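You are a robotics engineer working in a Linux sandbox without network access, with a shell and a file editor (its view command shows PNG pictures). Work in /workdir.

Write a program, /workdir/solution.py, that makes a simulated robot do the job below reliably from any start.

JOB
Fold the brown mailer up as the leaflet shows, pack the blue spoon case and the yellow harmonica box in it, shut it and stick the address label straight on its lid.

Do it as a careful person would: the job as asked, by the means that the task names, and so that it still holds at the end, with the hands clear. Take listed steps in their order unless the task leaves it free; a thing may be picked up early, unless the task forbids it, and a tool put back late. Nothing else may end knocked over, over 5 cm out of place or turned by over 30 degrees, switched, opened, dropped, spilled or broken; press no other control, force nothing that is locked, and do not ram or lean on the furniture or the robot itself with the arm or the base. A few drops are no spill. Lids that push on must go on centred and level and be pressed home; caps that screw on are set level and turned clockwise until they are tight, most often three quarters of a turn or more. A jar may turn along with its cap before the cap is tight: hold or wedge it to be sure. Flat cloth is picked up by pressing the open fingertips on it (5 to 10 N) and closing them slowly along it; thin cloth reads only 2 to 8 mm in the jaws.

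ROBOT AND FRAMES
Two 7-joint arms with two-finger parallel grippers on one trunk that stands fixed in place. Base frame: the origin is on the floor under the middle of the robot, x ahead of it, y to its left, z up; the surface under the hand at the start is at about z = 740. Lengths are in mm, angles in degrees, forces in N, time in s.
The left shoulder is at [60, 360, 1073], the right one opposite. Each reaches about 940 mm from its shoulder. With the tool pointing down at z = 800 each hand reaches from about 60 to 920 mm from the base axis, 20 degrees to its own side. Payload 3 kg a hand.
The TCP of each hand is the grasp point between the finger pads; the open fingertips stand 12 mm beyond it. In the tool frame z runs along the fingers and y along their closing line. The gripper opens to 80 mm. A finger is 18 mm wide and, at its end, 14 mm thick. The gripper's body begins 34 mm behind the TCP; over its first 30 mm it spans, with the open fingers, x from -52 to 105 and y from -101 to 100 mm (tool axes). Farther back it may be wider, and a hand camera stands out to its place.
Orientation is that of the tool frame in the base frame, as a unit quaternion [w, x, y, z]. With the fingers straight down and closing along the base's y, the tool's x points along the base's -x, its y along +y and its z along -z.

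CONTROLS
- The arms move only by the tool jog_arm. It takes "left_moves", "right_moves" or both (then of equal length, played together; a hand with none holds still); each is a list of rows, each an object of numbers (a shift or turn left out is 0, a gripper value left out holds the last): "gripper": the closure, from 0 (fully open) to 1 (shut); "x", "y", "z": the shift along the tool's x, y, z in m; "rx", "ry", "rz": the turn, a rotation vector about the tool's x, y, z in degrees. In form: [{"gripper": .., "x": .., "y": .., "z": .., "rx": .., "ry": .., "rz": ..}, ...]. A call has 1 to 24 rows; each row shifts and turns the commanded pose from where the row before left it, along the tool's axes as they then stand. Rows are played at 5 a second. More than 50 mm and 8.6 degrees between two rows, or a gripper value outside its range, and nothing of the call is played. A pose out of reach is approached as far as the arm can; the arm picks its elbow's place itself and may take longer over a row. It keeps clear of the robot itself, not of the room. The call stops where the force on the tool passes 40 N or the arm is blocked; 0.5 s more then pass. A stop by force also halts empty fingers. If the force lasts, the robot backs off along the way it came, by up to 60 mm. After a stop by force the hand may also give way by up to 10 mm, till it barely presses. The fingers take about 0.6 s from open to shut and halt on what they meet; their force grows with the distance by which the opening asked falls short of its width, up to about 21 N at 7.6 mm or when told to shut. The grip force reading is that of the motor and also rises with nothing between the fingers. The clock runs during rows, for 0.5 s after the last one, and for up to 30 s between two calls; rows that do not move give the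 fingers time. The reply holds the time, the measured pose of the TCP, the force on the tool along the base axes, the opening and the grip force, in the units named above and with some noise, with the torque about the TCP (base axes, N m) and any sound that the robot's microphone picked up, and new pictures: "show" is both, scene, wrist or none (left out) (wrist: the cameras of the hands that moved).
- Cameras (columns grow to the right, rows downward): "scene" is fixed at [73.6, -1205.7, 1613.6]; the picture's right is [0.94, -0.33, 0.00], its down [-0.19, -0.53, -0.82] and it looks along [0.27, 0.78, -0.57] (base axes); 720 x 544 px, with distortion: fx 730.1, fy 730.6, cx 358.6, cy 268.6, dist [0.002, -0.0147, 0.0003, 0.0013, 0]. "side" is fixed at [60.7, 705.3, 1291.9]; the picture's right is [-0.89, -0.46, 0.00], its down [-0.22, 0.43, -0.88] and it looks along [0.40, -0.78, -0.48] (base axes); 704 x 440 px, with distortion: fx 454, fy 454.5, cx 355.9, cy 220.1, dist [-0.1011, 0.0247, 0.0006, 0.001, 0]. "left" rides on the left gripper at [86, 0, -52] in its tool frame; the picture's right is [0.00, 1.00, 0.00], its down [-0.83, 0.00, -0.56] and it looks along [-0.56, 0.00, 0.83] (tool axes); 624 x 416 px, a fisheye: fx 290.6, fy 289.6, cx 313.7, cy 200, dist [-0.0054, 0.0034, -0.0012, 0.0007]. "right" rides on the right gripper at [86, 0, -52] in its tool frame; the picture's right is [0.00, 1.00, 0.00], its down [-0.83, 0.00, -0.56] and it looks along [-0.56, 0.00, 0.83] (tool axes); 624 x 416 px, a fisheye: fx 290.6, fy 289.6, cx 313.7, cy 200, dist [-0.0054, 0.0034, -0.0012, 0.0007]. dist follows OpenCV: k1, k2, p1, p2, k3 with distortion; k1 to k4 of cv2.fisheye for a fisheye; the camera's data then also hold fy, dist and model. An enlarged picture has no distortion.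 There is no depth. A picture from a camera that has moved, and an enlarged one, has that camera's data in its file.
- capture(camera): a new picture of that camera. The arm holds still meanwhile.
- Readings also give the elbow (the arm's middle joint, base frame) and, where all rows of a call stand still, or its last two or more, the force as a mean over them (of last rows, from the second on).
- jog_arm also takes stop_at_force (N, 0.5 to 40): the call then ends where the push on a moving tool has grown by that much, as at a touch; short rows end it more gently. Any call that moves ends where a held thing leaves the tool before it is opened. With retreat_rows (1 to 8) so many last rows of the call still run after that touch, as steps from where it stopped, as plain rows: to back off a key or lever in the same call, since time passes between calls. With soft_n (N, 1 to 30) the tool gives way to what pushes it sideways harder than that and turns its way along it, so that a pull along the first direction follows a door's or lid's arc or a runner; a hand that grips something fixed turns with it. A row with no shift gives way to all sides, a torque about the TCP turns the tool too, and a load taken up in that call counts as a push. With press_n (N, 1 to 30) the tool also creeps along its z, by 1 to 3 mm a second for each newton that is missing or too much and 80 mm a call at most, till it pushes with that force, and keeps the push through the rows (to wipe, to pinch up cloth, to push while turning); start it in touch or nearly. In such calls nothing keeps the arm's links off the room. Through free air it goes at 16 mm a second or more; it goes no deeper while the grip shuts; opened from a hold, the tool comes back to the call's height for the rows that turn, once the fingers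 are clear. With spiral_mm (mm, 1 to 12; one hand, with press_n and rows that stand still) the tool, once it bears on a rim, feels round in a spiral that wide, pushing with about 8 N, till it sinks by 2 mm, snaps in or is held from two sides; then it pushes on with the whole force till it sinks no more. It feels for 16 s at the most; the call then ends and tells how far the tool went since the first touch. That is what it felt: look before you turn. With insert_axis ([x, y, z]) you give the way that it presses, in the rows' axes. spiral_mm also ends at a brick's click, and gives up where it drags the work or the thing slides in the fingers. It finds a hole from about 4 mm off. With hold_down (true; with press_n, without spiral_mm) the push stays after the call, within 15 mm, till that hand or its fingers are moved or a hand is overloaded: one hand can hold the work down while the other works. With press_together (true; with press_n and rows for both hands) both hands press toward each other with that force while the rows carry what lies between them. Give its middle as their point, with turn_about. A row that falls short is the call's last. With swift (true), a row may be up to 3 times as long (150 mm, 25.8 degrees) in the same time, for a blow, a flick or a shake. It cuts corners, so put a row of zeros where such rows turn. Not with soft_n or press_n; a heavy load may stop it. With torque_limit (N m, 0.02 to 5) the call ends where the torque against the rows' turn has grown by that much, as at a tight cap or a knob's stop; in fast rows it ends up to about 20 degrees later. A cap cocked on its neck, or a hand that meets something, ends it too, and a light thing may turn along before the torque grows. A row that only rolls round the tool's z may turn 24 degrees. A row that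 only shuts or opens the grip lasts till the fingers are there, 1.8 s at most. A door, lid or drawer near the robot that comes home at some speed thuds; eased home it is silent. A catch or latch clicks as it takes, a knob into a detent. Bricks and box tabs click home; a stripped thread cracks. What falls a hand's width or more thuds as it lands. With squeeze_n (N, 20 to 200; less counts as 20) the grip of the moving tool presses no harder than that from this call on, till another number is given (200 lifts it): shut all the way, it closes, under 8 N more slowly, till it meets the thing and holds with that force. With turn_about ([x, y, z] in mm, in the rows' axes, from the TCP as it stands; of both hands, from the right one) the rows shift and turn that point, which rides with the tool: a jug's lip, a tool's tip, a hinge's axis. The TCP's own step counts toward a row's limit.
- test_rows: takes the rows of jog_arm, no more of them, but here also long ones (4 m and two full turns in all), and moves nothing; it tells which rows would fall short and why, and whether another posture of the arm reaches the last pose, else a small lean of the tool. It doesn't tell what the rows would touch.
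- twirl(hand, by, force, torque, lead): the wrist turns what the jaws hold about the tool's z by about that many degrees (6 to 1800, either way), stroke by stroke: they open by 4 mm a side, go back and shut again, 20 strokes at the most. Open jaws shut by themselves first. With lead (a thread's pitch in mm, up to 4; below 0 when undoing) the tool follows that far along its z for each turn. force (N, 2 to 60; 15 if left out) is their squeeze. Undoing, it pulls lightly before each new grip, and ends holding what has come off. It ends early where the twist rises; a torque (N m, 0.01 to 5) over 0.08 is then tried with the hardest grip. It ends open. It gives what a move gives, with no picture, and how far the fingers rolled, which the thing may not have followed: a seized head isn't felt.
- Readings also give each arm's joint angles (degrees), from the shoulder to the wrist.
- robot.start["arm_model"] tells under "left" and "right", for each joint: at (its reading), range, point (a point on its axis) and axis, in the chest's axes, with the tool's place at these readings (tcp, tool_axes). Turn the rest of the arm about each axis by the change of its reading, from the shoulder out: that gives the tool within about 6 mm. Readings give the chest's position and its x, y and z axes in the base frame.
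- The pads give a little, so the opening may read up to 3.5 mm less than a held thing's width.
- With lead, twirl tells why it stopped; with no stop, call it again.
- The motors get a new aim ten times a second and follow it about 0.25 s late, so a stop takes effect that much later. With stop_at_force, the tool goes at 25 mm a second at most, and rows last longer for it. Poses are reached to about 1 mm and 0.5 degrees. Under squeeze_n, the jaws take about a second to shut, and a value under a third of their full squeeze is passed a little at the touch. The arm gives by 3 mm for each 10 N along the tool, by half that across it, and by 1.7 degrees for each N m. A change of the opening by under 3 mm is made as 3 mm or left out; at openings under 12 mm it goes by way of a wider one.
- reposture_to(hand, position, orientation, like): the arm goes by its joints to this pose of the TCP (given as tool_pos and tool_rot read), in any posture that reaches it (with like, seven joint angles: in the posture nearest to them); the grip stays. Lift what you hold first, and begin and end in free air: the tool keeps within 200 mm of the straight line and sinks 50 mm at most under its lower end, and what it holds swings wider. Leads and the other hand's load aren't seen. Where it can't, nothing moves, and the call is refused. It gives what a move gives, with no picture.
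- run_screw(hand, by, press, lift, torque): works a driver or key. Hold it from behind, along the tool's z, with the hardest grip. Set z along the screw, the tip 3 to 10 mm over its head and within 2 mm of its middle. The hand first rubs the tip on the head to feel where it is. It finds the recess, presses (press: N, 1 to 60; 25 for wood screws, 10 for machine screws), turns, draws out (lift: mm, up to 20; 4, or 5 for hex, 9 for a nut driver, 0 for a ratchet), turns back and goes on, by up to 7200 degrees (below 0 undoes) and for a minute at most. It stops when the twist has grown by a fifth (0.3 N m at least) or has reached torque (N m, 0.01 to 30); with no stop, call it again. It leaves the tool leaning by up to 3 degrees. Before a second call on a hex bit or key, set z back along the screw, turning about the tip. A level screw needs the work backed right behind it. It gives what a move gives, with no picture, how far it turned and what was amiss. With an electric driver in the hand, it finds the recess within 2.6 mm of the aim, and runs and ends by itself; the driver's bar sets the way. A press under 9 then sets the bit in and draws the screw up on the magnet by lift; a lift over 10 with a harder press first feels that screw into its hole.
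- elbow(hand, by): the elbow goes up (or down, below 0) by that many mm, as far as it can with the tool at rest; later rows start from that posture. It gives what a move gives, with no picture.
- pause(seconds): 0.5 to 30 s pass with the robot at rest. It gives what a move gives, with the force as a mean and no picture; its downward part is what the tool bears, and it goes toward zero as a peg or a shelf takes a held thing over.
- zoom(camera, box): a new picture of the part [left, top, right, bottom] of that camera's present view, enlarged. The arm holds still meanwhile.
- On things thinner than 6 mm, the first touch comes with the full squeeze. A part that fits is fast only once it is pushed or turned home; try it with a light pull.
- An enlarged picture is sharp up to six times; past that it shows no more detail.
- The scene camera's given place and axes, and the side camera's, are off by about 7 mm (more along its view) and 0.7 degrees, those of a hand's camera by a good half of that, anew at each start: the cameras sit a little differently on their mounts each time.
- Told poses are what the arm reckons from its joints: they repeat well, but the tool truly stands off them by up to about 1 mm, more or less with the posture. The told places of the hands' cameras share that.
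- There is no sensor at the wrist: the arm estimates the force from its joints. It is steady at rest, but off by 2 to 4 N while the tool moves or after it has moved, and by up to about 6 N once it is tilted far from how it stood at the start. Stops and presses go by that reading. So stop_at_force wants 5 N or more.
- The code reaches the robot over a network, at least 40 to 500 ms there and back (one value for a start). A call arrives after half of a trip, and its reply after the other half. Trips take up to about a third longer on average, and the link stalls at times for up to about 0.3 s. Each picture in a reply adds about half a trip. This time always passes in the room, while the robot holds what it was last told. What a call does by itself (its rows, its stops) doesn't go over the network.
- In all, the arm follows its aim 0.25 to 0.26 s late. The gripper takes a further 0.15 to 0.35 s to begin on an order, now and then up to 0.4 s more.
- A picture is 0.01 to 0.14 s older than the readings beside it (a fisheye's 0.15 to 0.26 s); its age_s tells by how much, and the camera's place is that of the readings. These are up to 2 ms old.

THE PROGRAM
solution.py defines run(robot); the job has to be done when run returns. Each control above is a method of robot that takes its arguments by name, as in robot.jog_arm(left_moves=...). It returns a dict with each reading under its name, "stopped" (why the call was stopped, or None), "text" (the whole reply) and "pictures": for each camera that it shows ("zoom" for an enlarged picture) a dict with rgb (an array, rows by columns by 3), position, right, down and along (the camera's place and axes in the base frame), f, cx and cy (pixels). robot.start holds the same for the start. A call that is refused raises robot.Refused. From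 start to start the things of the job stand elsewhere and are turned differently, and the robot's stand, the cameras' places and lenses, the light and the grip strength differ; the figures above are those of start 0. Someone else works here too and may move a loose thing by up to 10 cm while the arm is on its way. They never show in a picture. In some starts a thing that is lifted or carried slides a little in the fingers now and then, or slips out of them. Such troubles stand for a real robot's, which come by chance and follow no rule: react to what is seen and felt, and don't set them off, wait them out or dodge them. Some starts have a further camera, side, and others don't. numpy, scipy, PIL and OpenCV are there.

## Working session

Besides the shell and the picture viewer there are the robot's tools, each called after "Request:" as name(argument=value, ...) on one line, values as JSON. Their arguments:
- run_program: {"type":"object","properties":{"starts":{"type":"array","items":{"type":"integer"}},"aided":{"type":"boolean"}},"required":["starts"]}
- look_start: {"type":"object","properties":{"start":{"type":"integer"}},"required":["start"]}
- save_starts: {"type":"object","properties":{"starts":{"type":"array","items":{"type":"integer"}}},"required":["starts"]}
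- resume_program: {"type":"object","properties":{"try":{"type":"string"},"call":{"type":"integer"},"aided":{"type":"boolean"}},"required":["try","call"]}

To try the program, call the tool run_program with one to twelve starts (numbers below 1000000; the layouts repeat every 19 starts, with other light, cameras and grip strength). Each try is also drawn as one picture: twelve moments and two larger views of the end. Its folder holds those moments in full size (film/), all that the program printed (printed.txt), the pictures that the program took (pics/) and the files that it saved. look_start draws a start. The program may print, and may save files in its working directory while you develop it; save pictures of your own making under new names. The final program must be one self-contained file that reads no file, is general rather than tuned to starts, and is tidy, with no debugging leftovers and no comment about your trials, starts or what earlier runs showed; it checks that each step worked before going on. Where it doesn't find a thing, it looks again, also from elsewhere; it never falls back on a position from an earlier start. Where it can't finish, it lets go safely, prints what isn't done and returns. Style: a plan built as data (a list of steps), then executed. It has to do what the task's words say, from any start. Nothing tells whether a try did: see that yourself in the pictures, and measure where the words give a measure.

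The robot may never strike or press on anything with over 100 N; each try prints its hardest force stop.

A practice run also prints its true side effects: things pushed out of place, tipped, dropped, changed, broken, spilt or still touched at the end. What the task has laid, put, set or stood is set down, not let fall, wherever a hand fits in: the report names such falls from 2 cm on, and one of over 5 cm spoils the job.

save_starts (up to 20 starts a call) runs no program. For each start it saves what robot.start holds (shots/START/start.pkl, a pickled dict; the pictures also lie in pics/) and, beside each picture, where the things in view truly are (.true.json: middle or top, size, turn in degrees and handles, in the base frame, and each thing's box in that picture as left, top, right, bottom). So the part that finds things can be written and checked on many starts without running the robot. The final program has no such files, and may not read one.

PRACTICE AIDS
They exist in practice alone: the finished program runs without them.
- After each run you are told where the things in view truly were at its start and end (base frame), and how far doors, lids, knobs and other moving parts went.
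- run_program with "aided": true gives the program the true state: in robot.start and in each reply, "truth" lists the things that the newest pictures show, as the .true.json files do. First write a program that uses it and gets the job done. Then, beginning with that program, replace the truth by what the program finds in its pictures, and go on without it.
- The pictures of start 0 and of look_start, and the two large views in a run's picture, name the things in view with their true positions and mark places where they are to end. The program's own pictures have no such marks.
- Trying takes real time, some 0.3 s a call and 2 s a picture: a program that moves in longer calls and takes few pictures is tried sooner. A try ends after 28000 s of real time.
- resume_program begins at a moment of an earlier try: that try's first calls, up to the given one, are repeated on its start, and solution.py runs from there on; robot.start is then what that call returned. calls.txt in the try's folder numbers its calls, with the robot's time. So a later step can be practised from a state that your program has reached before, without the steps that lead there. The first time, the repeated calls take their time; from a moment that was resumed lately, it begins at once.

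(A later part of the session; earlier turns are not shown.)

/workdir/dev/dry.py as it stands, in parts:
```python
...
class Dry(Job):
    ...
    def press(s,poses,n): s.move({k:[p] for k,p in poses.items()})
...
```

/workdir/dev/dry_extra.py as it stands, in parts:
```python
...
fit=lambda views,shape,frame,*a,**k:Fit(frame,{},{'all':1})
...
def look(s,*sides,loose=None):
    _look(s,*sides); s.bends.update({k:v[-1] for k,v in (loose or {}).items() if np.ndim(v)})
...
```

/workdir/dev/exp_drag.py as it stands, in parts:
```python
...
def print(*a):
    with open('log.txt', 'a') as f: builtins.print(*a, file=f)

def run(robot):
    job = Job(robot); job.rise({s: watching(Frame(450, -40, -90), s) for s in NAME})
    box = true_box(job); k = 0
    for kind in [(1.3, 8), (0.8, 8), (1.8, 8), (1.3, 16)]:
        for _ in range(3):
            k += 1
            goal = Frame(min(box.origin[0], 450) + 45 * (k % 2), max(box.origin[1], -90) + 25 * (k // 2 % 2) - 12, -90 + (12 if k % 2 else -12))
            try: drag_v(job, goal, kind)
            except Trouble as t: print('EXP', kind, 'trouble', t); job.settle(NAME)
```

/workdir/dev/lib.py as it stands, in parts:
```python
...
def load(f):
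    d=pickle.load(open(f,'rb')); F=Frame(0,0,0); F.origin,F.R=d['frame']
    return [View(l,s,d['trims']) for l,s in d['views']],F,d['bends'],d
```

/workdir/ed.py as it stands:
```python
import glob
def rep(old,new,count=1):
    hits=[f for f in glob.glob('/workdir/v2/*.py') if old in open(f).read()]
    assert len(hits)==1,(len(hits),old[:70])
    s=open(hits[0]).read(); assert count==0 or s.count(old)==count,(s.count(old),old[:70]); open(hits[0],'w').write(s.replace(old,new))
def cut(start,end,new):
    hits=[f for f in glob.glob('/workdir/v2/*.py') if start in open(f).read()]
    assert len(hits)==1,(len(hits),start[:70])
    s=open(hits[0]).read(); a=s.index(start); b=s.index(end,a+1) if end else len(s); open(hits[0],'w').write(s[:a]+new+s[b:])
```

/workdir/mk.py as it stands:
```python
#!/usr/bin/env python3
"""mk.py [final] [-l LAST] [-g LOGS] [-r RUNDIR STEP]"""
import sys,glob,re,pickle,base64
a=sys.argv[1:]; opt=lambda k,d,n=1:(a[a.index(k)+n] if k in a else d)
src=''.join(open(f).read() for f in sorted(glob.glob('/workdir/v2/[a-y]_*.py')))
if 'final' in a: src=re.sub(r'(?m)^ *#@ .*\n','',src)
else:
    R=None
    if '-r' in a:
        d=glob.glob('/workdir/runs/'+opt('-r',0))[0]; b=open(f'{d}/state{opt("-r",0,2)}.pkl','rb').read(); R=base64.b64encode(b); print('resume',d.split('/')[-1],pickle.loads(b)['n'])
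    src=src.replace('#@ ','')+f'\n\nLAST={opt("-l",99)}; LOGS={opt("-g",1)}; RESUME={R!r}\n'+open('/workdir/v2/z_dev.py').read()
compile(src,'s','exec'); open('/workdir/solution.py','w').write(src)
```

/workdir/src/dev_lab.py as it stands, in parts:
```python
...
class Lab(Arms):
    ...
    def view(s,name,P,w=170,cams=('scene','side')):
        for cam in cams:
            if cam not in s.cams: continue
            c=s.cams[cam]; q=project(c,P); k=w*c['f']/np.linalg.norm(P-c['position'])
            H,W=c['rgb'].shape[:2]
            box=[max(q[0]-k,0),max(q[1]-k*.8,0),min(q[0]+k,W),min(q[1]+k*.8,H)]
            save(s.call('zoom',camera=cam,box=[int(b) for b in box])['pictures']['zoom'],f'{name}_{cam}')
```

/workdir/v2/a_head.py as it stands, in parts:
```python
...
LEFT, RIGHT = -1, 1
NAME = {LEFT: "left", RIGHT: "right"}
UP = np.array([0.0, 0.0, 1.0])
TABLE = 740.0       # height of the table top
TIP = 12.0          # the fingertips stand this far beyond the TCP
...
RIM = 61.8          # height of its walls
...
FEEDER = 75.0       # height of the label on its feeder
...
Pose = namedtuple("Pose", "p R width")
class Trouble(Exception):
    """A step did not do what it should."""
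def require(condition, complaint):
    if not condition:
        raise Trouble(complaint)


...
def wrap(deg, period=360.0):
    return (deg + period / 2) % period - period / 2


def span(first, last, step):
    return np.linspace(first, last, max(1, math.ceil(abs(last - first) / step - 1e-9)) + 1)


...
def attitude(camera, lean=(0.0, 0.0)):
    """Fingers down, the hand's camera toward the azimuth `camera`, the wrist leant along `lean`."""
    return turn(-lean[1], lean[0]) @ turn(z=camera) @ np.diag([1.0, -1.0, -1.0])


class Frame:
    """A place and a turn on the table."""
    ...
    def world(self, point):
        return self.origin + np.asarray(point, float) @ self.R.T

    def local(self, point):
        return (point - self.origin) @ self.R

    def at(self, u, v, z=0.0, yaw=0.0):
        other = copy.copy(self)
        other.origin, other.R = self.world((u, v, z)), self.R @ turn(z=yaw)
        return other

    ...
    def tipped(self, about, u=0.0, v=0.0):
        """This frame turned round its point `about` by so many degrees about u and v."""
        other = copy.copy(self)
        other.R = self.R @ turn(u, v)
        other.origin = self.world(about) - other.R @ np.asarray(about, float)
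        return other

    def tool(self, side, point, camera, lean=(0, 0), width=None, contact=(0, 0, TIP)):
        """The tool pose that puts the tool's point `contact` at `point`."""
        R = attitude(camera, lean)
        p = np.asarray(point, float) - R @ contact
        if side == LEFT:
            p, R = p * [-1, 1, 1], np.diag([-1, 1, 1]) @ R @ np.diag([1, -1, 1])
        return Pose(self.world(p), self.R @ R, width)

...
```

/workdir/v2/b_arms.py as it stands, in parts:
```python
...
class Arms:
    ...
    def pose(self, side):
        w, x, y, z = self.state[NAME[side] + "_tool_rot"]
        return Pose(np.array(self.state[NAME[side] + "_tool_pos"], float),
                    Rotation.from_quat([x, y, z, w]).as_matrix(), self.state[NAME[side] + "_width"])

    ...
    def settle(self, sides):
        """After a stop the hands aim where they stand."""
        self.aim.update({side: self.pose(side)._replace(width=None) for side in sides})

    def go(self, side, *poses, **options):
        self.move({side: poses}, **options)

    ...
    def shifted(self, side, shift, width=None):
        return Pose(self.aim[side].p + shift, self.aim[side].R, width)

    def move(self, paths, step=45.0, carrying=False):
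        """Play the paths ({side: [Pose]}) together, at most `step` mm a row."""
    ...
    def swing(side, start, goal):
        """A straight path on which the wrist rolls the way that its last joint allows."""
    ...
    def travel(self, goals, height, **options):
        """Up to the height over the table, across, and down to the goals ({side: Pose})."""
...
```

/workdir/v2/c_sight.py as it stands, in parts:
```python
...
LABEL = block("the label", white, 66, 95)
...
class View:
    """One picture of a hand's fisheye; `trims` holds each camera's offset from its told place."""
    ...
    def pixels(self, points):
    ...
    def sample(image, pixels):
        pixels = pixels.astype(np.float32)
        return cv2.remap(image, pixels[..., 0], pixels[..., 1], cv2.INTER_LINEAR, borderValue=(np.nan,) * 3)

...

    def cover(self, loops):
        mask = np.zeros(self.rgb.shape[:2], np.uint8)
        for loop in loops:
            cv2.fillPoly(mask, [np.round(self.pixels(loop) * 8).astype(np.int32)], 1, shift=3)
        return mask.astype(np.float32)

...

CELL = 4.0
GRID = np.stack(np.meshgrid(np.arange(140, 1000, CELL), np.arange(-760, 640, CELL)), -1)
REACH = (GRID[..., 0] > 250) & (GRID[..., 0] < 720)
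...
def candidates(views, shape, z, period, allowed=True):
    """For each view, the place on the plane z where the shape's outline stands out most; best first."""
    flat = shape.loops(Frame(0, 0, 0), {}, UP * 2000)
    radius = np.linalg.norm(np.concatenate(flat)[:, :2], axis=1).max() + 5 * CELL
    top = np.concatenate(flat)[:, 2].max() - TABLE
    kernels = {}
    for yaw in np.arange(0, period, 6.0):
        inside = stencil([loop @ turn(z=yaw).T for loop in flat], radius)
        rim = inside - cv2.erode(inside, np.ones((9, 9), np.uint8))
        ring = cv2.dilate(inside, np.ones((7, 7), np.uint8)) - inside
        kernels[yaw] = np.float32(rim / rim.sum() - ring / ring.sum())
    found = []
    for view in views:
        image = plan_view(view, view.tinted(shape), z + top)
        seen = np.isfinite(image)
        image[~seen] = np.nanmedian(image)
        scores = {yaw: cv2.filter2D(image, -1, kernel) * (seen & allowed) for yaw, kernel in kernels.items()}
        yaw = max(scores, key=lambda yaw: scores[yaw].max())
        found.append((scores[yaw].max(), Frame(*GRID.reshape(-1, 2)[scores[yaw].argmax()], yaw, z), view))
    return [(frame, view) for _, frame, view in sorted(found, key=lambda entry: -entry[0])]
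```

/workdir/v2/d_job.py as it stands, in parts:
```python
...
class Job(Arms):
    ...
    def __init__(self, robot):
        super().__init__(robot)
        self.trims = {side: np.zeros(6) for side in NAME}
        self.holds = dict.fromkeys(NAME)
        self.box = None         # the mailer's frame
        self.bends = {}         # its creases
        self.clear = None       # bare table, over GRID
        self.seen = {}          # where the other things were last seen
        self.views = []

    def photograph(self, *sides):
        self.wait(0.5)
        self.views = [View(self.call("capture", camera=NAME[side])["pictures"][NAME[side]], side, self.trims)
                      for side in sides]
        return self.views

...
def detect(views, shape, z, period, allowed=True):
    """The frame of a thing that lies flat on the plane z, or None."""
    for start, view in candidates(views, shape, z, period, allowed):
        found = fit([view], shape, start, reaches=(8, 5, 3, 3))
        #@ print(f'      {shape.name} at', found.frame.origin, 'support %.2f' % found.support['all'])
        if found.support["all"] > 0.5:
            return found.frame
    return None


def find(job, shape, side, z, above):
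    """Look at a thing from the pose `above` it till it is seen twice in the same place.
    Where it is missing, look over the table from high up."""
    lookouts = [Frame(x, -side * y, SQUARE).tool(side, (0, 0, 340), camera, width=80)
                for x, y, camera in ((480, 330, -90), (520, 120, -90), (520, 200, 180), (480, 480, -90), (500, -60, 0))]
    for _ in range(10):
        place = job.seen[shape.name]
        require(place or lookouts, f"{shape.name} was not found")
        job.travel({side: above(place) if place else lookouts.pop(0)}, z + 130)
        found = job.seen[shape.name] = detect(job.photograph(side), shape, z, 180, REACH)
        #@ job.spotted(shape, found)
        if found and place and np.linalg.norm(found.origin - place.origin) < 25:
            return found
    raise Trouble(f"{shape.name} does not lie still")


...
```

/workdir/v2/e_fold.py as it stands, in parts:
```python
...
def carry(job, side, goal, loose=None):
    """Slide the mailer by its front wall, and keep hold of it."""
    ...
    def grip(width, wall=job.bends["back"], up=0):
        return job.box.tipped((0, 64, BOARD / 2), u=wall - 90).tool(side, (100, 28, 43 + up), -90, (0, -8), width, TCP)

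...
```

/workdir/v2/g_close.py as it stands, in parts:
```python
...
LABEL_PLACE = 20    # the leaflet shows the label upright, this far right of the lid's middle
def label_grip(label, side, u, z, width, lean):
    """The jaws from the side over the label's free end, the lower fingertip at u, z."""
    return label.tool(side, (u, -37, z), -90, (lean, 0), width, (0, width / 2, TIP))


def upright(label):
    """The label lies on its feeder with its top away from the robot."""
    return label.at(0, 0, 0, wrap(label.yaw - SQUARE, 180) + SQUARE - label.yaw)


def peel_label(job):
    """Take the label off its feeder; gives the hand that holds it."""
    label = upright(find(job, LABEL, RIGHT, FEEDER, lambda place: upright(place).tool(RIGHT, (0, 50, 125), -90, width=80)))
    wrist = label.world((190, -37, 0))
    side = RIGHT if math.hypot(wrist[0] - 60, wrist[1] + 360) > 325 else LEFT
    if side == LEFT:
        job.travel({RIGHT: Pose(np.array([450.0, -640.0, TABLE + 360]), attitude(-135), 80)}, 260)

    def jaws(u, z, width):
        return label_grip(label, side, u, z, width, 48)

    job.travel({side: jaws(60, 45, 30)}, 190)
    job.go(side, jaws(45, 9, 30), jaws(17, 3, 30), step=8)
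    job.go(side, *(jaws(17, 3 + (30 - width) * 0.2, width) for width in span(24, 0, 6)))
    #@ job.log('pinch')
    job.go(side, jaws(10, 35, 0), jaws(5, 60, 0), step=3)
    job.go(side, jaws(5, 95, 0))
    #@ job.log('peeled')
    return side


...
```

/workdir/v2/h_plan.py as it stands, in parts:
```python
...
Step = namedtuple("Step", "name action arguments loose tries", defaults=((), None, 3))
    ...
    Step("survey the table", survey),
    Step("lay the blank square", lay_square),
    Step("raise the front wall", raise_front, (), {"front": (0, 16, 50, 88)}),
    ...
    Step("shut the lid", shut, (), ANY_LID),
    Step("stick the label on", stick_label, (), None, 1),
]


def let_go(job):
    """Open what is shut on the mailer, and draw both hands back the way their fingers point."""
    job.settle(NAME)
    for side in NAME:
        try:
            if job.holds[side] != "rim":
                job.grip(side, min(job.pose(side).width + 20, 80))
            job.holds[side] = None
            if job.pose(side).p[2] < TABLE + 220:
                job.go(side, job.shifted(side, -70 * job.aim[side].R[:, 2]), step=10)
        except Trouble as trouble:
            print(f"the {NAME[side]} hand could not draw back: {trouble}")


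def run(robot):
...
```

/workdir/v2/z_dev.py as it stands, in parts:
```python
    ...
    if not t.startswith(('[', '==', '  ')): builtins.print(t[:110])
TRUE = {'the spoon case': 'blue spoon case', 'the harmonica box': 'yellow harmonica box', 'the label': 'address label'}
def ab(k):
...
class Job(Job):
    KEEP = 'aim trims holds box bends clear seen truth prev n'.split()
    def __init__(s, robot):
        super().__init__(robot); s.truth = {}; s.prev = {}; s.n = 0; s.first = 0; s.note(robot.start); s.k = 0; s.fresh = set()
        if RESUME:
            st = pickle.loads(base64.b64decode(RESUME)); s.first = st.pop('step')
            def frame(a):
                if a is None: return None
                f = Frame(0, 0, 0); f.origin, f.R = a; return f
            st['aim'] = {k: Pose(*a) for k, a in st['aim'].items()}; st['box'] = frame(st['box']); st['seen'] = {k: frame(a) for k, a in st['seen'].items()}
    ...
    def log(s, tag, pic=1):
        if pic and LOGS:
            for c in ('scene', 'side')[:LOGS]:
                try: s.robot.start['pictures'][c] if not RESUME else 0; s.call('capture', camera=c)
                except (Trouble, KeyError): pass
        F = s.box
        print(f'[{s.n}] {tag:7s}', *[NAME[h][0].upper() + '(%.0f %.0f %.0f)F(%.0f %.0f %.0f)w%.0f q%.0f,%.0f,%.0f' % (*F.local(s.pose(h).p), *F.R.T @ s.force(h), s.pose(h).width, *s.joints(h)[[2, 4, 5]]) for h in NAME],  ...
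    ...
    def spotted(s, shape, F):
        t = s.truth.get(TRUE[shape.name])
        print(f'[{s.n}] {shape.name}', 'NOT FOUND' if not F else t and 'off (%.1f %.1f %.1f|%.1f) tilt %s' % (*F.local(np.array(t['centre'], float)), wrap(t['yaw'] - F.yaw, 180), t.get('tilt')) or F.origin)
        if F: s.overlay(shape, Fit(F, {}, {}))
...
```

```bash
cd /workdir; python3 - <<'E'
exec(open('/workdir/ed.py').read())
rep('''    def cover(self, loops):''','''    def face(self, frame, margin):
        """The print on the frame's plane, a pixel to the mm, as large as the label and a margin round it."""
        u, v = np.meshgrid(np.arange(-33 - margin, 34 + margin), np.arange(-47 - margin, 48 + margin))
        grey = np.nan_to_num(self.sample(self.rgb[..., 1], self.pixels(frame.world(np.dstack([u, v, 0 * u])))))
        return cv2.GaussianBlur(grey, (0, 0), 1) / (cv2.GaussianBlur(grey, (0, 0), 5) + 1)

    def cover(self, loops):''')
rep('''CELL = 4.0
''','''def recognise(view, face, frame):
    """The frame near the given one, and in its plane, where the picture shows this face; or None."""
    scores = {yaw: cv2.matchTemplate(view.face(frame.at(0, 0, 0, yaw), 25), face, cv2.TM_CCOEFF_NORMED)
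              for yaw in span(-30, 30, 1)}
    yaw = max(scores, key=lambda yaw: scores[yaw].max())
    _, score, _, corner = cv2.minMaxLoc(scores[yaw])
    shift = np.array(corner) - np.array(scores[yaw].shape[::-1]) // 2
    #@ print('      face %.2f' % score, shift, yaw)
    return frame.at(0, 0, 0, yaw).at(*shift) if score > 0.45 else None


CELL = 4.0
''')
E
cat > dev/inhand.py <<'E'
import glob,pickle
exec(''.join(open(f).read() for f in sorted(glob.glob('/workdir/v2/[a-g]_*.py'))).replace("#@ print('      face","print('   face").replace("% score, shift, yaw)","% score, shift, yaw,end='')"))
np.set_printoptions(precision=1,suppress=True)
def get(s,n):
    k=pickle.load(open(f'/workdir/runs/086_start{s}/fit{n}.pkl','rb')); F=Frame(0,0,0); F.origin,F.R=k['frame']; return [View(l,s,k['trims']) for l,s in k['views']],F,k['truth']['address label']
for s,a,b,c,side in ((42,449,461,494,1),(44,456,468,501,1),(45,543,555,587,1),(47,471,483,516,1),(48,404,417,449,-1)):
    v,F,_=get(s,a); face=v[0].face(upright(F),-3)
    views,spot,t=get(s,b); spot=spot.at(0,0,-45); hang=spot.at(-side*11,0,36.5).tipped((0,0,0),v=-side*61)
    print(s,'true',hang.local(np.array(t['centre'])),'%.1f'%wrap(t['yaw']-spot.yaw,180),end='')
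    for start in (hang,hang.at(-10,-8,0,-14),hang.at(-90,0,0,0),hang.at(0,0,0,180)): recognise(views[0],face,start)
    views,spot,t=get(s,c); print('\n     lid true',spot.local(np.array(t['centre'])),'%.1f'%wrap(t['yaw']-spot.yaw,180),end='')
    for v in views: recognise(v,face,spot)
    print()
E
python3 dev/inhand.py
```

```text
42 true [ 2.5 -0.1 -1.4] -1.6   face 0.72 [3 0] 0.0   face 0.72 [13  8] 14.0   face 0.22 [ 15 -12] 2.0   face 0.33 [ -3 -23] -1.0
     lid true [ 2.5 -0.4 -1. ] 0.4   face 0.82 [3 0] 0.0   face 0.60 [6 0] 4.0
44 true [-0.9 -1.2  0.6] -2.5   face 0.64 [-2 -2] -1.0   face 0.65 [8 6] 13.0   face 0.22 [ 14 -16] 1.0   face 0.27 [1 2] -2.0
     lid true [-1.9 -0.7 -1. ] 0.5   face 0.78 [-3 -2] 0.0   face 0.66 [-2 -1] 2.0
45 true [-1.6  1.4  1.9] -2.1   face 0.76 [-1  1] -1.0   face 0.75 [9 9] 13.0   face 0.21 [ 14 -13] 2.0   face 0.31 [  0 -24] 0.0
     lid true [-2.4  2.2 -1. ] -0.1   face 0.80 [-2  2] -2.0   face 0.65 [-1  2] 1.0
47 true [-1.1 -0.4 -1.1] 0.2   face 0.80 [-1  1] 0.0   face 0.80 [9 9] 14.0   face 0.18 [10 10] -3.0   face 0.28 [  0 -23] 1.0
     lid true [ 0.5  1.5 -1. ] 1.2   face 0.65 [-1  1] -1.0   face 0.63 [1 2] 2.0
48 true [-1.1  0.7 -1. ] 1.2   face 0.82 [-2  1] 1.0   face 0.82 [8 9] 15.0   face 0.23 [11 28] 5.0   face 0.21 [ 7 -2] -8.0
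     lid true [-1.4 -0.1 -1. ] -0.8   face 0.75 [-2  0] -1.0   face 0.68 [-2  0] 0.0
```

```bash
cd /workdir; python3 - <<'E'
exec(open('/workdir/ed.py').read())
cut("def peel_label(job):",None,'''def label_spot(job):
    return job.box.at(LABEL_PLACE, 1, RIM - 0.8)


def label_on_lid(job):
    """Where the last pictures show the label on the lid, or None."""
    found = fit(job.views, LABEL, label_spot(job), loose={"z": 2}, reaches=(20, 12, 8, 5, 3, 3))
    #@ print('      on lid %.2f' % found.support['all'], label_spot(job).local(found.frame.origin), '%.1f' % wrap(found.frame.yaw - job.box.yaw))
    return found.frame if found.support["all"] > 0.5 else None


def peel_label(job):
    """Take the label off its feeder, with the hand that has room for it."""
    label = upright(find(job, LABEL, RIGHT, FEEDER, lambda place: upright(place).tool(RIGHT, (0, 50, 125), -90, width=80)))
    job.face = job.views[0].face(label, -3)
    wrist = label.world((190, -37, 0))
    side = RIGHT if math.hypot(wrist[0] - 60, wrist[1] + 360) > 325 else LEFT
    if side == LEFT:
        job.travel({RIGHT: Pose(np.array([450.0, -640.0, TABLE + 360]), attitude(-135), 80)}, 260)

    def jaws(u, z, width):
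        return label_grip(label, side, u, z, width, 48)

    job.travel({side: jaws(60, 45, 30)}, 190)
    job.go(side, jaws(45, 9, 30), jaws(17, 3, 30), step=8)
    job.go(side, *(jaws(17, 3 + (30 - width) * 0.2, width) for width in span(24, 0, 6)))
    job.holds[side] = "label"
    #@ job.log('pinch')
    job.go(side, jaws(10, 35, 0), jaws(5, 60, 0), step=3)
    job.go(side, jaws(5, 95, 0))
    #@ job.log('peeled')


def lay_label(job):
    """One hand lays the label's free edge on the lid, and the other pins it there."""
    if "label" not in job.holds.values():
        job.look()
        if job.face is not None and label_on_lid(job):
            return
        peel_label(job)
    side = LEFT if job.holds[LEFT] == "label" else RIGHT

    def jaws(u, z, v=0):
        return label_grip(label_spot(job).at(side * 5, v), side, u, z, 0, 32)

    def pin(v, z):
        return label_spot(job).tool(-side, (4, v, z), 90, (0, 35), 26, (9, 0, TIP))

    job.travel({side: jaws(-7, 58)}, 170)
    job.look()
    job.go(side, jaws(-7, 58))
    spot = label_spot(job)
    job.travel({-side: spot.tool(-side, (130, 30, 110), 0, (10, 0), 80)}, 150)
    hanging = spot.at(-side * 11, 0, 36.5).tipped((0, 0, 0), v=-side * 61)
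    seen = recognise(job.photograph(-side)[0], job.face, hanging)
    #@ job.spotted(LABEL, hanging)
    if not seen:
        job.holds[side] = None
        raise Trouble("the label is not in the jaws")
    level = seen.carry(jaws(-7, 58), hanging)

    def trued(u, z, width=0, v=0):
        return Pose(level.p + jaws(u, z, v).p - jaws(-7, 58).p, level.R, width)

    job.go(side, level)
    job.go(-side, spot.tool(-side, (200, 100, 90), 0, (10, 0)))
    job.go(-side, *job.swing(-side, job.aim[-side], pin(120, 70)))
    #@ job.log('over')
    job.go(side, trued(-7, 44), trued(3, 36), trued(9, 24), step=2)
    #@ job.log('laid'); job.spotted(LABEL, spot)
    job.go(-side, pin(36, 35), pin(36, 10), step=12)
    job.press({-side: pin(36, 0)}, 10)
    job.grip(side, 8)
    job.holds[side] = None
    job.go(side, trued(16, 22, 8, -28), step=2)
    #@ job.log('away'); job.spotted(LABEL, spot)
    job.move({side: [trued(30, 40, 8, -35), trued(160, 90, 8, -35)], -side: [pin(36, 8), pin(36, 40)]}, step=15)
    job.look()
    require(label_on_lid(job), "the label does not lie on the lid")


def press_label(job):
    """Press the label on all over, and see that it and the lid lie as they should."""
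    label = label_on_lid(job)
    require(label, "the label does not lie on the lid")
    u, v, _ = job.box.local(label.origin)
    spot = job.box.at(u, v, RIM - 2.3)

    def dab(u, v, z):
        return spot.tool(RIGHT, (u, v, z + v * 0.026), 0, width=0)

    job.travel({LEFT: spot.tool(LEFT, (220, 0, 230), 0), RIGHT: dab(0, 0, 10)}, 110)
    for u, v in itertools.product((-24, -8, 8, 24), (33, 0, -33)):
        job.go(RIGHT, *(dab(u, v, z) for z in (5, 5, 0, -3, -3, -3, 5)))
    job.go(RIGHT, job.shifted(RIGHT, 60 * UP))
    job.look(loose={"lid": (55, 90), "tuck": (80, 90)})
    require(job.bends["lid"] > 82, "the lid has sprung open")
    label = label_on_lid(job)
    #@ job.spotted(LABEL, label_spot(job))
    require(label and abs(wrap(label.yaw - job.box.yaw)) < 5, "the label does not lie straight on the lid")


''')
rep('''    Step("stick the label on", stick_label, (), None, 1),
''','''    Step("lay the label on the lid", lay_label),
    Step("press it on", press_label, tries=2),
''')
rep('''Step("lay the blank square", lay_square),''','''Step("lay the blank square", lay_square, tries=5),''')
rep('''        self.views = []
''','''        self.face = None        # the label's print
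        self.views = []
''')
rep("KEEP = 'aim trims holds box bends clear seen truth prev n'","KEEP = 'aim trims holds box bends clear seen face truth prev n'")
cut("def let_go(job):","def run(robot):",'''def let_go(job, keep=()):
    """Open what is shut on anything not named in `keep`, and draw both hands back, or else straight up."""
    job.settle(NAME)
    for side in NAME:
        for way in (-job.aim[side].R[:, 2], UP):
            try:
                if job.holds[side] not in keep:
                    if job.holds[side] != "rim":
                        job.grip(side, min(job.pose(side).width + 20, 80))
                    job.holds[side] = None
                if job.pose(side).p[2] < TABLE + 220:
                    job.go(side, job.shifted(side, 70 * way), step=10)
                break
            except Trouble as trouble:
                print(f"the {NAME[side]} hand could not draw back: {trouble}")


''')
rep('''                let_go(job)
''','''                let_go(job, keep=["label"] if attempt + 1 < step.tries else [])
''')
rep('''    """For each view, the place on the plane z where the shape's outline stands out most; best first."""''','''    """For each view, the two places on the plane z where the shape's outline stands out most; best first."""''')
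cut("        scores = {yaw: cv2.filter2D(image","    return [(frame, view) for _, frame",'''        scores = np.array([cv2.filter2D(image, -1, kernel) * (seen & allowed) for kernel in kernels.values()])
        for _ in range(2):
            k, row, column = np.unravel_index(scores.argmax(), scores.shape)
            found.append((scores.max(), Frame(*GRID[row, column], list(kernels)[k], z), view))
            scores[:, np.linalg.norm(GRID - GRID[row, column], axis=-1) < radius] = 0
''')
cut("    for start, view in candidates(views, shape, z, period, allowed):","def find(job",'''    fits = [fit([view], shape, start, reaches=(8, 5, 3, 3))
            for start, view in candidates(views, shape, z, period, allowed)[:4]]
    found = max(fits, key=lambda f: f.support["all"])
    #@ print(f'      {shape.name} at', found.frame.origin, 'supports', *['%.2f' % f.support['all'] for f in fits])
    return found.frame if found.support["all"] > 0.5 else None


''')
E
./mk.py; cat dev/dry_extra.py; cat dev/goods.py | head -40
```

```text
detect=lambda views,shape,*a:job.seen[shape.name]
fit=lambda views,shape,frame,*a,**k:Fit(frame,{},{'all':1})
_look=Dry.look
def look(s,*sides,loose=None):
    _look(s,*sides); s.bends.update({k:v[-1] for k,v in (loose or {}).items() if np.ndim(v)})
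Dry.look=look
"""goods.py RUNGLOB: candidate scores and supports of the goods in the survey pictures"""
import sys,json; A=sys.argv[1:]; __name__='x'
exec(open('/workdir/dev/lib.py').read())
from PIL import Image
TR={'the spoon case': 'blue spoon case', 'the harmonica box': 'yellow harmonica box', 'the label': 'address label'}
def pics(r,trims,a=1,b=14):
    out=[]
    for f in sorted(glob.glob(r+'/pics/*.png')):
        n,c=f.split('/')[-1][:-4].split('_')
        if c in('left','right') and a<=int(n)<=b:
            j=json.load(open(f[:-3]+'json')); j['rgb']=np.array(Image.open(f).convert('RGB')); out.append(View(j,LEFT if c=='left' else RIGHT,trims))
    return out
def survey_of(r):
    st=pickle.load(open(r+'/state1.pkl','rb')); return pics(r,st['trims'],1,st['n']),st
```

```bash
cd /workdir; cat >> dev/dry_extra.py <<'E'
class _V:
    def face(s,*a): return 1
Dry.photograph=lambda s,*sides:setattr(s,'views',[_V()]) or s.views
recognise=lambda view,face,frame:frame
E
T=30 timeout 500 python3 dev/dry.py 17 18 2 2>&1 | tail; T=30 timeout 500 python3 dev/dry.py 12 14 1 2>&1 | tail; ./mk.py
```

```text
17 lay_label job.press({-side: pin(36, 0)}, 10) | 28 fore7 fore1 [33, -5, 73] [41, 73, 13]
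17 lay_label job.grip(side, 8) | 28 fore7 fore1 [33, -5, 73] [41, 73, 13]
17 lay_label job.go(side, trued(16, 22, 8, -28), step=2) | 29 fore7 fore1 [33, -5, 73] [41, 74, 13]
```

Request:
run_program(starts=[50,51,52,53,54,55,56,62,65,68], aided=true)

```text
start 50: the program ran to its end; ended at 779 s after 488 calls; force stops 1, the hardest at 40 N; side effects: none; picture: runs/089_start50/film.png
truly, at the start (base frame, mm): brown mailer middle [563.0, -29.0, 741.0], turned -61.0 degrees; blue spoon case middle [613.0, 335.0, 756.0], turned -63.0 degrees; brown mailer inside top [566.0, -27.0, 743.0], turned -61.0 degrees; yellow harmonica box middle [693.0, 371.0, 757.0], turned -70.0 degrees; address label middle [560.0, -475.0, 815.0], turned -77.0 degrees; brown mailer right inner wall middle [657.0, -203.0, 741.0], turned to 0.0 degrees (shut 90.0, open 0.0); brown mailer right wall top middle [642.0, -174.0, 741.0], turned to 0.0 degrees (shut 90.0, open 0.0); brown mailer right front ear middle [543.0, -186.0, 741.0], turned to -0.0 degrees (shut 90.0, open 0.0); brown mailer right outer wall middle [626.0, -145.0, 741.0], turned to 0.0 degrees (shut 90.0, open 0.0); brown mailer left inner wall middle [468.0, 145.0, 741.0], turned to 0.0 degrees (shut 90.0, open 0.0); brown mailer left back ear middle [582.0, 128.0, 741.0], turned to 0.0 degrees (shut 90.0, open 0.0); brown mailer left wall top middle [483.0, 117.0, 741.0], turned to 0.0 degrees (shut 90.0, open 0.0); brown mailer left outer wall middle [499.0, 88.0, 741.0], turned to 0.0 degrees (shut 90.0, open 0.0); brown mailer left lid wing middle [672.0, 161.0, 741.0], turned to 0.0 degrees (shut 90.0, open 0.0); sold tray middle [653.0, 353.0, 745.0], turned -66.0 degrees; brown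 mailer right back ear middle [705.0, -97.0, 741.0], turned to 0.0 degrees (shut 90.0, open 0.0)
truly, at the end (base frame, mm): brown mailer middle [454.0, 3.0, 741.0], turned -91.0 degrees; blue spoon case middle [495.0, -1.0, 754.0], turned -91.0 degrees; brown mailer inside top [458.0, 3.0, 743.0], turned -91.0 degrees; yellow harmonica box middle [437.0, 2.0, 755.0], turned -91.0 degrees; address label middle [560.0, -475.0, 815.0], turned -77.0 degrees; brown mailer right wall top middle [452.0, -97.0, 801.0], turned to 87.6 degrees (shut 90.0, open 0.0); brown mailer left wall top middle [456.0, 103.0, 801.0], turned to 88.7 degrees (shut 90.0, open 0.0); brown mailer right lid wing middle [453.0, -89.0, 777.0], turned to 90.3 degrees (shut 90.0, open 0.0); brown mailer left lid wing middle [456.0, 95.0, 777.0], turned to 90.5 degrees (shut 90.0, open 0.0); brown mailer left outer wall middle [456.0, 106.0, 771.0], turned to 89.5 degrees (shut 90.0, open 0.0); brown mailer right outer wall middle [452.0, -101.0, 771.0], turned to 89.5 degrees (shut 90.0, open 0.0); brown mailer right inner wall middle [452.0, -93.0, 772.0], turned to 91.7 degrees (shut 90.0, open 0.0); brown mailer left inner wall middle [456.0, 99.0, 772.0], turned to 90.6 degrees (shut 90.0, open 0.0); brown mailer right back ear middle [487.0, -98.0, 770.0], turned to 89.6 degrees (shut 90.0, open 0.0); brown mailer left back ear middle [491.0, 102.0, 770.0], turned to 89.6 degrees (shut 90.0, open 0.0); brown mailer left front ear middle [420.0, 104.0, 770.0], turned to 89.6 degrees (shut 90.0, open 0.0)
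truly, parts that move: brown mailer right inner wall turns from 90 (shut) to 0 (open) degrees: 0 at the start, 0 to 110.2 on the way, 91.7 at the end; brown mailer right wall top turns from 90 (shut) to 0 (open) degrees: 0 at the start, 0 to 98.6 on the way, 87.6 at the end; brown mailer right front ear turns from 90 (shut) to 0 (open) degrees: -0 at the start, -39.2 to 154.9 on the way, 89.6 at the end; brown mailer right outer wall turns from 90 (shut) to 0 (open) degrees: 0 at the start, 0 to 90.4 on the way, 89.5 at the end; brown mailer left inner wall turns from 90 (shut) to 0 (open) degrees: 0 at the start, 0 to 109.3 on the way, 90.6 at the end; brown mailer left back ear turns from 90 (shut) to 0 (open) degrees: 0 at the start, 0 to 155.6 on the way, 89.6 at the end; brown mailer left wall top turns from 90 (shut) to 0 (open) degrees: 0 at the start, 0 to 99.3 on the way, 88.7 at the end; brown mailer left outer wall turns from 90 (shut) to 0 (open) degrees: 0 at the start, 0 to 90.4 on the way, 89.5 at the end
lay the lid back: a hand cannot rise
shut the lid: the lid has sprung open
shut the lid: the lid has sprung open
shut the lid: the lid has sprung open
Not done:

start 51: the program ran to its end; ended at 575 s after 283 calls; force stops 1, the hardest at 40 N; side effects: none; picture: runs/089_start51/film.png
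truly, at the start (base frame, mm): brown mailer middle [351.0, -23.0, 741.0], turned -92.0 degrees; blue spoon case middle [570.0, 223.0, 756.0], turned 60.0 degrees; brown mailer inside top [355.0, -23.0, 743.0], turned -92.0 degrees; yellow harmonica box middle [496.0, 270.0, 757.0], turned 53.0 degrees; address label middle [420.0, -470.0, 815.0], turned -117.0 degrees; brown mailer right lid wing middle [535.0, -143.0, 741.0], turned to 0.0 degrees (shut 90.0, open 0.0); brown mailer right back ear middle [440.0, -154.0, 741.0], turned to 0.0 degrees (shut 90.0, open 0.0); sold tray middle [533.0, 246.0, 745.0], turned 57.0 degrees; brown mailer lid middle [537.0, -29.0, 741.0], turned to -0.0 degrees (shut 90.0, open 0.0); brown mailer back wall middle [445.0, -26.0, 741.0], turned to -0.0 degrees (shut 90.0, open 0.0); brown mailer tuck flap middle [625.0, -32.0, 741.0], turned to -0.0 degrees (shut 90.0, open 0.0); brown mailer right outer wall middle [347.0, -156.0, 741.0], turned to 0.0 degrees (shut 90.0, open 0.0); brown mailer right wall top middle [346.0, -189.0, 741.0], turned to 0.0 degrees (shut 90.0, open 0.0); brown mailer right inner wall middle [345.0, -221.0, 741.0], turned to 0.0 degrees (shut 90.0, open 0.0); brown mailer left lid wing middle [542.0, 85.0, 741.0], turned to 0.0 degrees (shut 90.0, open 0.0); brown mailer left back ear middle [448.0, 103.0, 741.0], turned to 0.0 degrees (shut 90.0, open 0.0)
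truly, at the end (base frame, mm): brown mailer middle [537.0, -150.0, 741.0], turned -91.0 degrees; blue spoon case middle [570.0, 223.0, 756.0], turned 60.0 degrees; brown mailer inside top [541.0, -150.0, 743.0], turned -91.0 degrees; yellow harmonica box middle [496.0, 270.0, 757.0], turned 53.0 degrees; address label middle [420.0, -470.0, 815.0], turned -117.0 degrees; brown mailer right front ear middle [500.0, -249.0, 771.0], turned to 90.2 degrees (shut 90.0, open 0.0); brown mailer left lid wing middle [690.0, -37.0, 827.0], turned to 0.1 degrees (shut 90.0, open 0.0); brown mailer left back ear middle [602.0, -50.0, 782.0], turned to 89.6 degrees (shut 90.0, open 0.0); brown mailer front wall middle [472.0, -149.0, 771.0], turned to 88.1 degrees (shut 90.0, open 0.0); brown mailer lid middle [688.0, -151.0, 826.0], turned to -0.4 degrees (shut 90.0, open 0.0); brown mailer right outer wall middle [536.0, -283.0, 742.0], turned to 0.1 degrees (shut 90.0, open 0.0); brown mailer right back ear middle [600.0, -251.0, 782.0], turned to 88.9 degrees (shut 90.0, open 0.0); brown mailer right wall top middle [536.0, -316.0, 742.0], turned to -0.1 degrees (shut 90.0, open 0.0); brown mailer back wall middle [622.0, -150.0, 762.0], turned to 44.5 degrees (shut 90.0, open 0.0); brown mailer left front ear middle [502.0, -49.0, 771.0], turned to 89.2 degrees (shut 90.0, open 0.0); brown mailer tuck flap middle [751.0, -152.0, 888.0], turned to 1.1 degrees (shut 90.0, open 0.0)
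truly, parts that move: brown mailer right lid wing turns from 90 (shut) to 0 (open) degrees: 0 at the start, -1.6 to 1.2 on the way, 1.1 at the end; brown mailer right back ear turns from 90 (shut) to 0 (open) degrees: 0 at the start, 0 to 153.4 on the way, 88.9 at the end; brown mailer lid turns from 90 (shut) to 0 (open) degrees: -0 at the start, -1.4 to 11.2 on the way, -0.4 at the end; brown mailer back wall turns from 90 (shut) to 0 (open) degrees: -0 at the start, -0 to 103.8 on the way, 44.5 at the end; brown mailer tuck flap turns from 90 (shut) to 0 (open) degrees: -0 at the start, -5.7 to 1.6 on the way, 1.1 at the end; brown mailer right outer wall turns from 90 (shut) to 0 (open) degrees: 0 at the start, 0 to 0.7 on the way, 0.1 at the end; brown mailer right wall top turns from 90 (shut) to 0 (open) degrees: 0 at the start, -0.1 to 0 on the way, -0.1 at the end; brown mailer right inner wall turns from 90 (shut) to 0 (open) degrees: 0 at the start, -0.1 to 0 on the way, -0.1 at the end
raise the back wall: the back wall does not stand
raise the back wall: stopped in row 11 (left hand): the force on the tool passed its limit at 40 N (the readin
fold the right side: an arm fell short of its pose
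the left hand could not draw back: an arm fell short of its pose
fold the right side: an arm fell short of its pose
the left hand could not draw back: an arm fell short of its pose
fold the right side: an arm fell short of its pose
the left hand could not draw back: an arm fell short of its pose
Not done:

start 52: the program ran to its end; ended at 566 s after 355 calls; force stops 0; side effects: none; picture: runs/089_start52/film.png
truly, at the start (base frame, mm): brown mailer middle [415.0, -95.0, 741.0], turned -61.0 degrees; blue spoon case middle [450.0, 367.0, 756.0], turned 145.0 degrees; brown mailer inside top [418.0, -93.0, 743.0], turned -61.0 degrees; yellow harmonica box middle [396.0, 298.0, 757.0], turned 138.0 degrees; address label middle [371.0, -423.0, 815.0], turned -87.0 degrees; brown mailer right inner wall middle [512.0, -268.0, 741.0], turned to 0.0 degrees (shut 90.0, open 0.0); brown mailer right back ear middle [558.0, -162.0, 741.0], turned to 0.0 degrees (shut 90.0, open 0.0); brown mailer right wall top middle [496.0, -240.0, 741.0], turned to 0.0 degrees (shut 90.0, open 0.0); brown mailer right outer wall middle [480.0, -211.0, 741.0], turned to 0.0 degrees (shut 90.0, open 0.0); brown mailer right lid wing middle [634.0, -103.0, 741.0], turned to 0.0 degrees (shut 90.0, open 0.0); label feeder middle [406.0, -420.0, 777.0], turned -87.0 degrees; sold tray middle [423.0, 332.0, 745.0], turned 142.0 degrees; brown mailer right front ear middle [398.0, -252.0, 741.0], turned to -0.0 degrees (shut 90.0, open 0.0); brown mailer left lid wing middle [522.0, 96.0, 741.0], turned to 0.0 degrees (shut 90.0, open 0.0); brown mailer back wall middle [497.0, -49.0, 741.0], turned to -0.0 degrees (shut 90.0, open 0.0); brown mailer lid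 middle [577.0, -4.0, 741.0], turned to 0.0 degrees (shut 90.0, open 0.0)
truly, at the end (base frame, mm): brown mailer middle [464.0, 1.0, 741.0], turned -90.0 degrees; blue spoon case middle [450.0, 367.0, 756.0], turned 145.0 degrees; brown mailer inside top [468.0, 1.0, 743.0], turned -90.0 degrees; yellow harmonica box middle [396.0, 298.0, 757.0], turned 138.0 degrees; address label middle [371.0, -423.0, 815.0], turned -87.0 degrees; brown mailer right wall top middle [464.0, -99.0, 801.0], turned to 88.8 degrees (shut 90.0, open 0.0); brown mailer right front ear middle [429.0, -99.0, 770.0], turned to 89.6 degrees (shut 90.0, open 0.0); brown mailer right outer wall middle [464.0, -102.0, 771.0], turned to 89.5 degrees (shut 90.0, open 0.0); brown mailer right inner wall middle [464.0, -95.0, 772.0], turned to 90.5 degrees (shut 90.0, open 0.0); brown mailer right back ear middle [500.0, -99.0, 770.0], turned to 89.6 degrees (shut 90.0, open 0.0); brown mailer right lid wing middle [575.0, -90.0, 849.0], turned to 90.3 degrees (shut 90.0, open 0.0); brown mailer front wall middle [400.0, 1.0, 771.0], turned to 90.3 degrees (shut 90.0, open 0.0); brown mailer tuck flap middle [638.0, 2.0, 884.0], turned to 62.8 degrees (shut 90.0, open 0.0); brown mailer back wall middle [528.0, 1.0, 771.0], turned to 90.0 degrees (shut 90.0, open 0.0); brown mailer lid middle [583.0, 2.0, 829.0], turned to -62.6 degrees (shut 90.0, open 0.0); brown mailer left lid wing middle [574.0, 93.0, 849.0], turned to 92.4 degrees (shut 90.0, open 0.0)
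truly, parts that move: brown mailer right inner wall turns from 90 (shut) to 0 (open) degrees: 0 at the start, 0 to 109.2 on the way, 90.5 at the end; brown mailer right back ear turns from 90 (shut) to 0 (open) degrees: 0 at the start, 0 to 155.8 on the way, 89.6 at the end; brown mailer right wall top turns from 90 (shut) to 0 (open) degrees: 0 at the start, 0 to 99.2 on the way, 88.8 at the end; brown mailer right outer wall turns from 90 (shut) to 0 (open) degrees: 0 at the start, 0 to 90.4 on the way, 89.5 at the end; brown mailer right lid wing turns from 90 (shut) to 0 (open) degrees: 0 at the start, -0.9 to 158 on the way, 90.3 at the end; brown mailer right front ear turns from 90 (shut) to 0 (open) degrees: -0 at the start, -56.7 to 153.7 on the way, 89.6 at the end; brown mailer left lid wing turns from 90 (shut) to 0 (open) degrees: 0 at the start, -1.5 to 161.3 on the way, 92.4 at the end; brown mailer back wall turns from 90 (shut) to 0 (open) degrees: -0 at the start, -0 to 106.8 on the way, 90 at the end
pack the spoon case: an arm fell short of its pose
pack the spoon case: an arm fell short of its pose
pack the spoon case: an arm fell short of its pose
Not done:

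start 53: the program ran to its end; ended at 536 s after 318 calls; force stops 1, the hardest at 42 N; side effects: none; picture: runs/089_start53/film.png
truly, at the start (base frame, mm): brown mailer middle [411.0, -217.0, 741.0], turned -88.0 degrees; blue spoon case middle [513.0, 204.0, 756.0], turned -44.0 degrees; brown mailer inside top [415.0, -217.0, 743.0], turned -88.0 degrees; yellow harmonica box middle [577.0, 265.0, 757.0], turned -51.0 degrees; address label middle [434.0, -564.0, 815.0], turned -71.0 degrees; brown mailer right outer wall middle [415.0, -350.0, 741.0], turned to 0.0 degrees (shut 90.0, open 0.0); brown mailer right wall top middle [416.0, -383.0, 741.0], turned to 0.0 degrees (shut 90.0, open 0.0); brown mailer right inner wall middle [417.0, -415.0, 741.0], turned to 0.0 degrees (shut 90.0, open 0.0); brown mailer right front ear middle [323.0, -348.0, 741.0], turned to -0.0 degrees (shut 90.0, open 0.0); brown mailer right back ear middle [507.0, -343.0, 741.0], turned to 0.0 degrees (shut 90.0, open 0.0); label feeder middle [468.0, -553.0, 777.0], turned -71.0 degrees; brown mailer front wall middle [318.0, -220.0, 741.0], turned to 0.0 degrees (shut 90.0, open 0.0); brown mailer back wall middle [505.0, -214.0, 741.0], turned to -0.0 degrees (shut 90.0, open 0.0); brown mailer right lid wing middle [601.0, -325.0, 741.0], turned to 0.0 degrees (shut 90.0, open 0.0); brown mailer lid middle [596.0, -211.0, 741.0], turned to 0.0 degrees (shut 90.0, open 0.0); brown mailer left lid wing middle [595.0, -98.0, 741.0], turned to 0.0 degrees (shut 90.0, open 0.0)
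truly, at the end (base frame, mm): brown mailer middle [544.0, -150.0, 741.0], turned -90.0 degrees; blue spoon case middle [513.0, 204.0, 756.0], turned -44.0 degrees; brown mailer inside top [548.0, -150.0, 743.0], turned -90.0 degrees; yellow harmonica box middle [577.0, 265.0, 757.0], turned -51.0 degrees; address label middle [434.0, -564.0, 815.0], turned -71.0 degrees; brown mailer left front ear middle [508.0, -50.0, 770.0], turned to 88.8 degrees (shut 90.0, open 0.0); brown mailer left inner wall middle [543.0, 0.0, 784.0], turned to 51.4 degrees (shut 90.0, open 0.0); brown mailer right wall top middle [545.0, -250.0, 801.0], turned to 88.9 degrees (shut 90.0, open 0.0); brown mailer right front ear middle [510.0, -250.0, 770.0], turned to 89.6 degrees (shut 90.0, open 0.0); brown mailer left lid wing middle [608.0, -35.0, 865.0], turned to -0.4 degrees (shut 90.0, open 0.0); brown mailer left back ear middle [579.0, -49.0, 770.0], turned to 88.8 degrees (shut 90.0, open 0.0); brown mailer left outer wall middle [543.0, -17.0, 747.0], turned to 10.8 degrees (shut 90.0, open 0.0); brown mailer right inner wall middle [545.0, -246.0, 772.0], turned to 90.4 degrees (shut 90.0, open 0.0); brown mailer right outer wall middle [545.0, -253.0, 771.0], turned to 89.5 degrees (shut 90.0, open 0.0); brown mailer left wall top middle [543.0, 13.0, 756.0], turned to 56.6 degrees (shut 90.0, open 0.0); brown mailer front wall middle [480.0, -150.0, 771.0], turned to 89.9 degrees (shut 90.0, open 0.0)
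truly, parts that move: brown mailer right outer wall turns from 90 (shut) to 0 (open) degrees: 0 at the start, 0 to 90.4 on the way, 89.5 at the end; brown mailer right wall top turns from 90 (shut) to 0 (open) degrees: 0 at the start, 0 to 98.9 on the way, 88.9 at the end; brown mailer right inner wall turns from 90 (shut) to 0 (open) degrees: 0 at the start, 0 to 103.4 on the way, 90.4 at the end; brown mailer right front ear turns from 90 (shut) to 0 (open) degrees: -0 at the start, -52.1 to 154.5 on the way, 89.6 at the end; brown mailer right back ear turns from 90 (shut) to 0 (open) degrees: 0 at the start, 0 to 155.7 on the way, 89.6 at the end; brown mailer front wall turns from 90 (shut) to 0 (open) degrees: 0 at the start, 0 to 153.1 on the way, 89.9 at the end; brown mailer back wall turns from 90 (shut) to 0 (open) degrees: -0 at the start, -0 to 106.3 on the way, 90.2 at the end; brown mailer right lid wing turns from 90 (shut) to 0 (open) degrees: 0 at the start, -0.9 to 1.4 on the way, -0.1 at the end
fold the left side: an arm fell short of its pose
the left hand could not draw back: an arm fell short of its pose
fold the left side: stopped in row 10 (left hand): the force on the tool passed its limit at 42 N (the reading
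fold the left side: the left wall is not in the jaws
Not done:

start 54: the program ran to its end; ended at 577 s after 298 calls; force stops 1, the hardest at 42 N; side effects: none; picture: runs/089_start54/film.png
truly, at the start (base frame, mm): brown mailer middle [353.0, -74.0, 741.0], turned -79.0 degrees; blue spoon case middle [505.0, 298.0, 756.0], turned -72.0 degrees; brown mailer inside top [357.0, -74.0, 743.0], turned -79.0 degrees; yellow harmonica box middle [590.0, 320.0, 757.0], turned -79.0 degrees; address label middle [396.0, -412.0, 815.0], turned -74.0 degrees; label feeder middle [430.0, -402.0, 777.0], turned -74.0 degrees; sold tray middle [548.0, 309.0, 745.0], turned -75.0 degrees; brown mailer right back ear middle [467.0, -183.0, 741.0], turned to 0.0 degrees (shut 90.0, open 0.0); brown mailer right inner wall middle [390.0, -269.0, 741.0], turned to 0.0 degrees (shut 90.0, open 0.0); brown mailer right wall top middle [384.0, -237.0, 741.0], turned to 0.0 degrees (shut 90.0, open 0.0); brown mailer right lid wing middle [558.0, -151.0, 741.0], turned to 0.0 degrees (shut 90.0, open 0.0); brown mailer right outer wall middle [378.0, -205.0, 741.0], turned to 0.0 degrees (shut 90.0, open 0.0); brown mailer left lid wing middle [515.0, 73.0, 741.0], turned to 0.0 degrees (shut 90.0, open 0.0); brown mailer back wall middle [445.0, -57.0, 741.0], turned to -0.0 degrees (shut 90.0, open 0.0); brown mailer right front ear middle [286.0, -218.0, 741.0], turned to -0.0 degrees (shut 90.0, open 0.0); brown mailer lid middle [535.0, -39.0, 741.0], turned to 0.0 degrees (shut 90.0, open 0.0)
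truly, at the end (base frame, mm): brown mailer middle [531.0, -88.0, 741.0], turned -90.0 degrees; blue spoon case middle [505.0, 298.0, 756.0], turned -72.0 degrees; brown mailer inside top [535.0, -88.0, 743.0], turned -90.0 degrees; yellow harmonica box middle [590.0, 320.0, 757.0], turned -79.0 degrees; address label middle [396.0, -412.0, 815.0], turned -74.0 degrees; brown mailer left inner wall middle [531.0, 41.0, 808.0], turned to 6.2 degrees (shut 90.0, open 0.0); brown mailer right wall top middle [531.0, -188.0, 801.0], turned to 88.2 degrees (shut 90.0, open 0.0); brown mailer left wall top middle [531.0, 59.0, 781.0], turned to 81.0 degrees (shut 90.0, open 0.0); brown mailer right front ear middle [495.0, -188.0, 770.0], turned to 89.6 degrees (shut 90.0, open 0.0); brown mailer left lid wing middle [595.0, 26.0, 865.0], turned to -1.2 degrees (shut 90.0, open 0.0); brown mailer right inner wall middle [531.0, -185.0, 772.0], turned to 91.1 degrees (shut 90.0, open 0.0); brown mailer left front ear middle [495.0, 11.0, 770.0], turned to 90.3 degrees (shut 90.0, open 0.0); brown mailer right outer wall middle [531.0, -192.0, 771.0], turned to 89.5 degrees (shut 90.0, open 0.0); brown mailer left outer wall middle [531.0, 38.0, 760.0], turned to 38.6 degrees (shut 90.0, open 0.0); brown mailer front wall middle [467.0, -88.0, 771.0], turned to 89.9 degrees (shut 90.0, open 0.0); brown mailer left back ear middle [566.0, 12.0, 770.0], turned to 90.2 degrees (shut 90.0, open 0.0)
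truly, parts that move: brown mailer right back ear turns from 90 (shut) to 0 (open) degrees: 0 at the start, 0 to 157.2 on the way, 89.6 at the end; brown mailer right inner wall turns from 90 (shut) to 0 (open) degrees: 0 at the start, 0 to 109.9 on the way, 91.1 at the end; brown mailer right wall top turns from 90 (shut) to 0 (open) degrees: 0 at the start, 0 to 99.3 on the way, 88.2 at the end; brown mailer right lid wing turns from 90 (shut) to 0 (open) degrees: 0 at the start, -1.4 to 1.2 on the way, -1.3 at the end; brown mailer right outer wall turns from 90 (shut) to 0 (open) degrees: 0 at the start, 0 to 90.4 on the way, 89.5 at the end; brown mailer left lid wing turns from 90 (shut) to 0 (open) degrees: 0 at the start, -1.4 to 1.4 on the way, -1.2 at the end; brown mailer back wall turns from 90 (shut) to 0 (open) degrees: -0 at the start, -0 to 107.4 on the way, 90.2 at the end; brown mailer right front ear turns from 90 (shut) to 0 (open) degrees: -0 at the start, -45.6 to 154.5 on the way, 89.6 at the end
fold the left side: the left wall is not in the jaws
fold the left side: an arm fell short of its pose
fold the left side: stopped in row 5 (left hand): the force on the tool passed its limit at 42 N (the readings
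Not done:

start 55: the program ran to its end; ended at 778 s after 468 calls; force stops 0; side effects: none; picture: runs/089_start55/film.png
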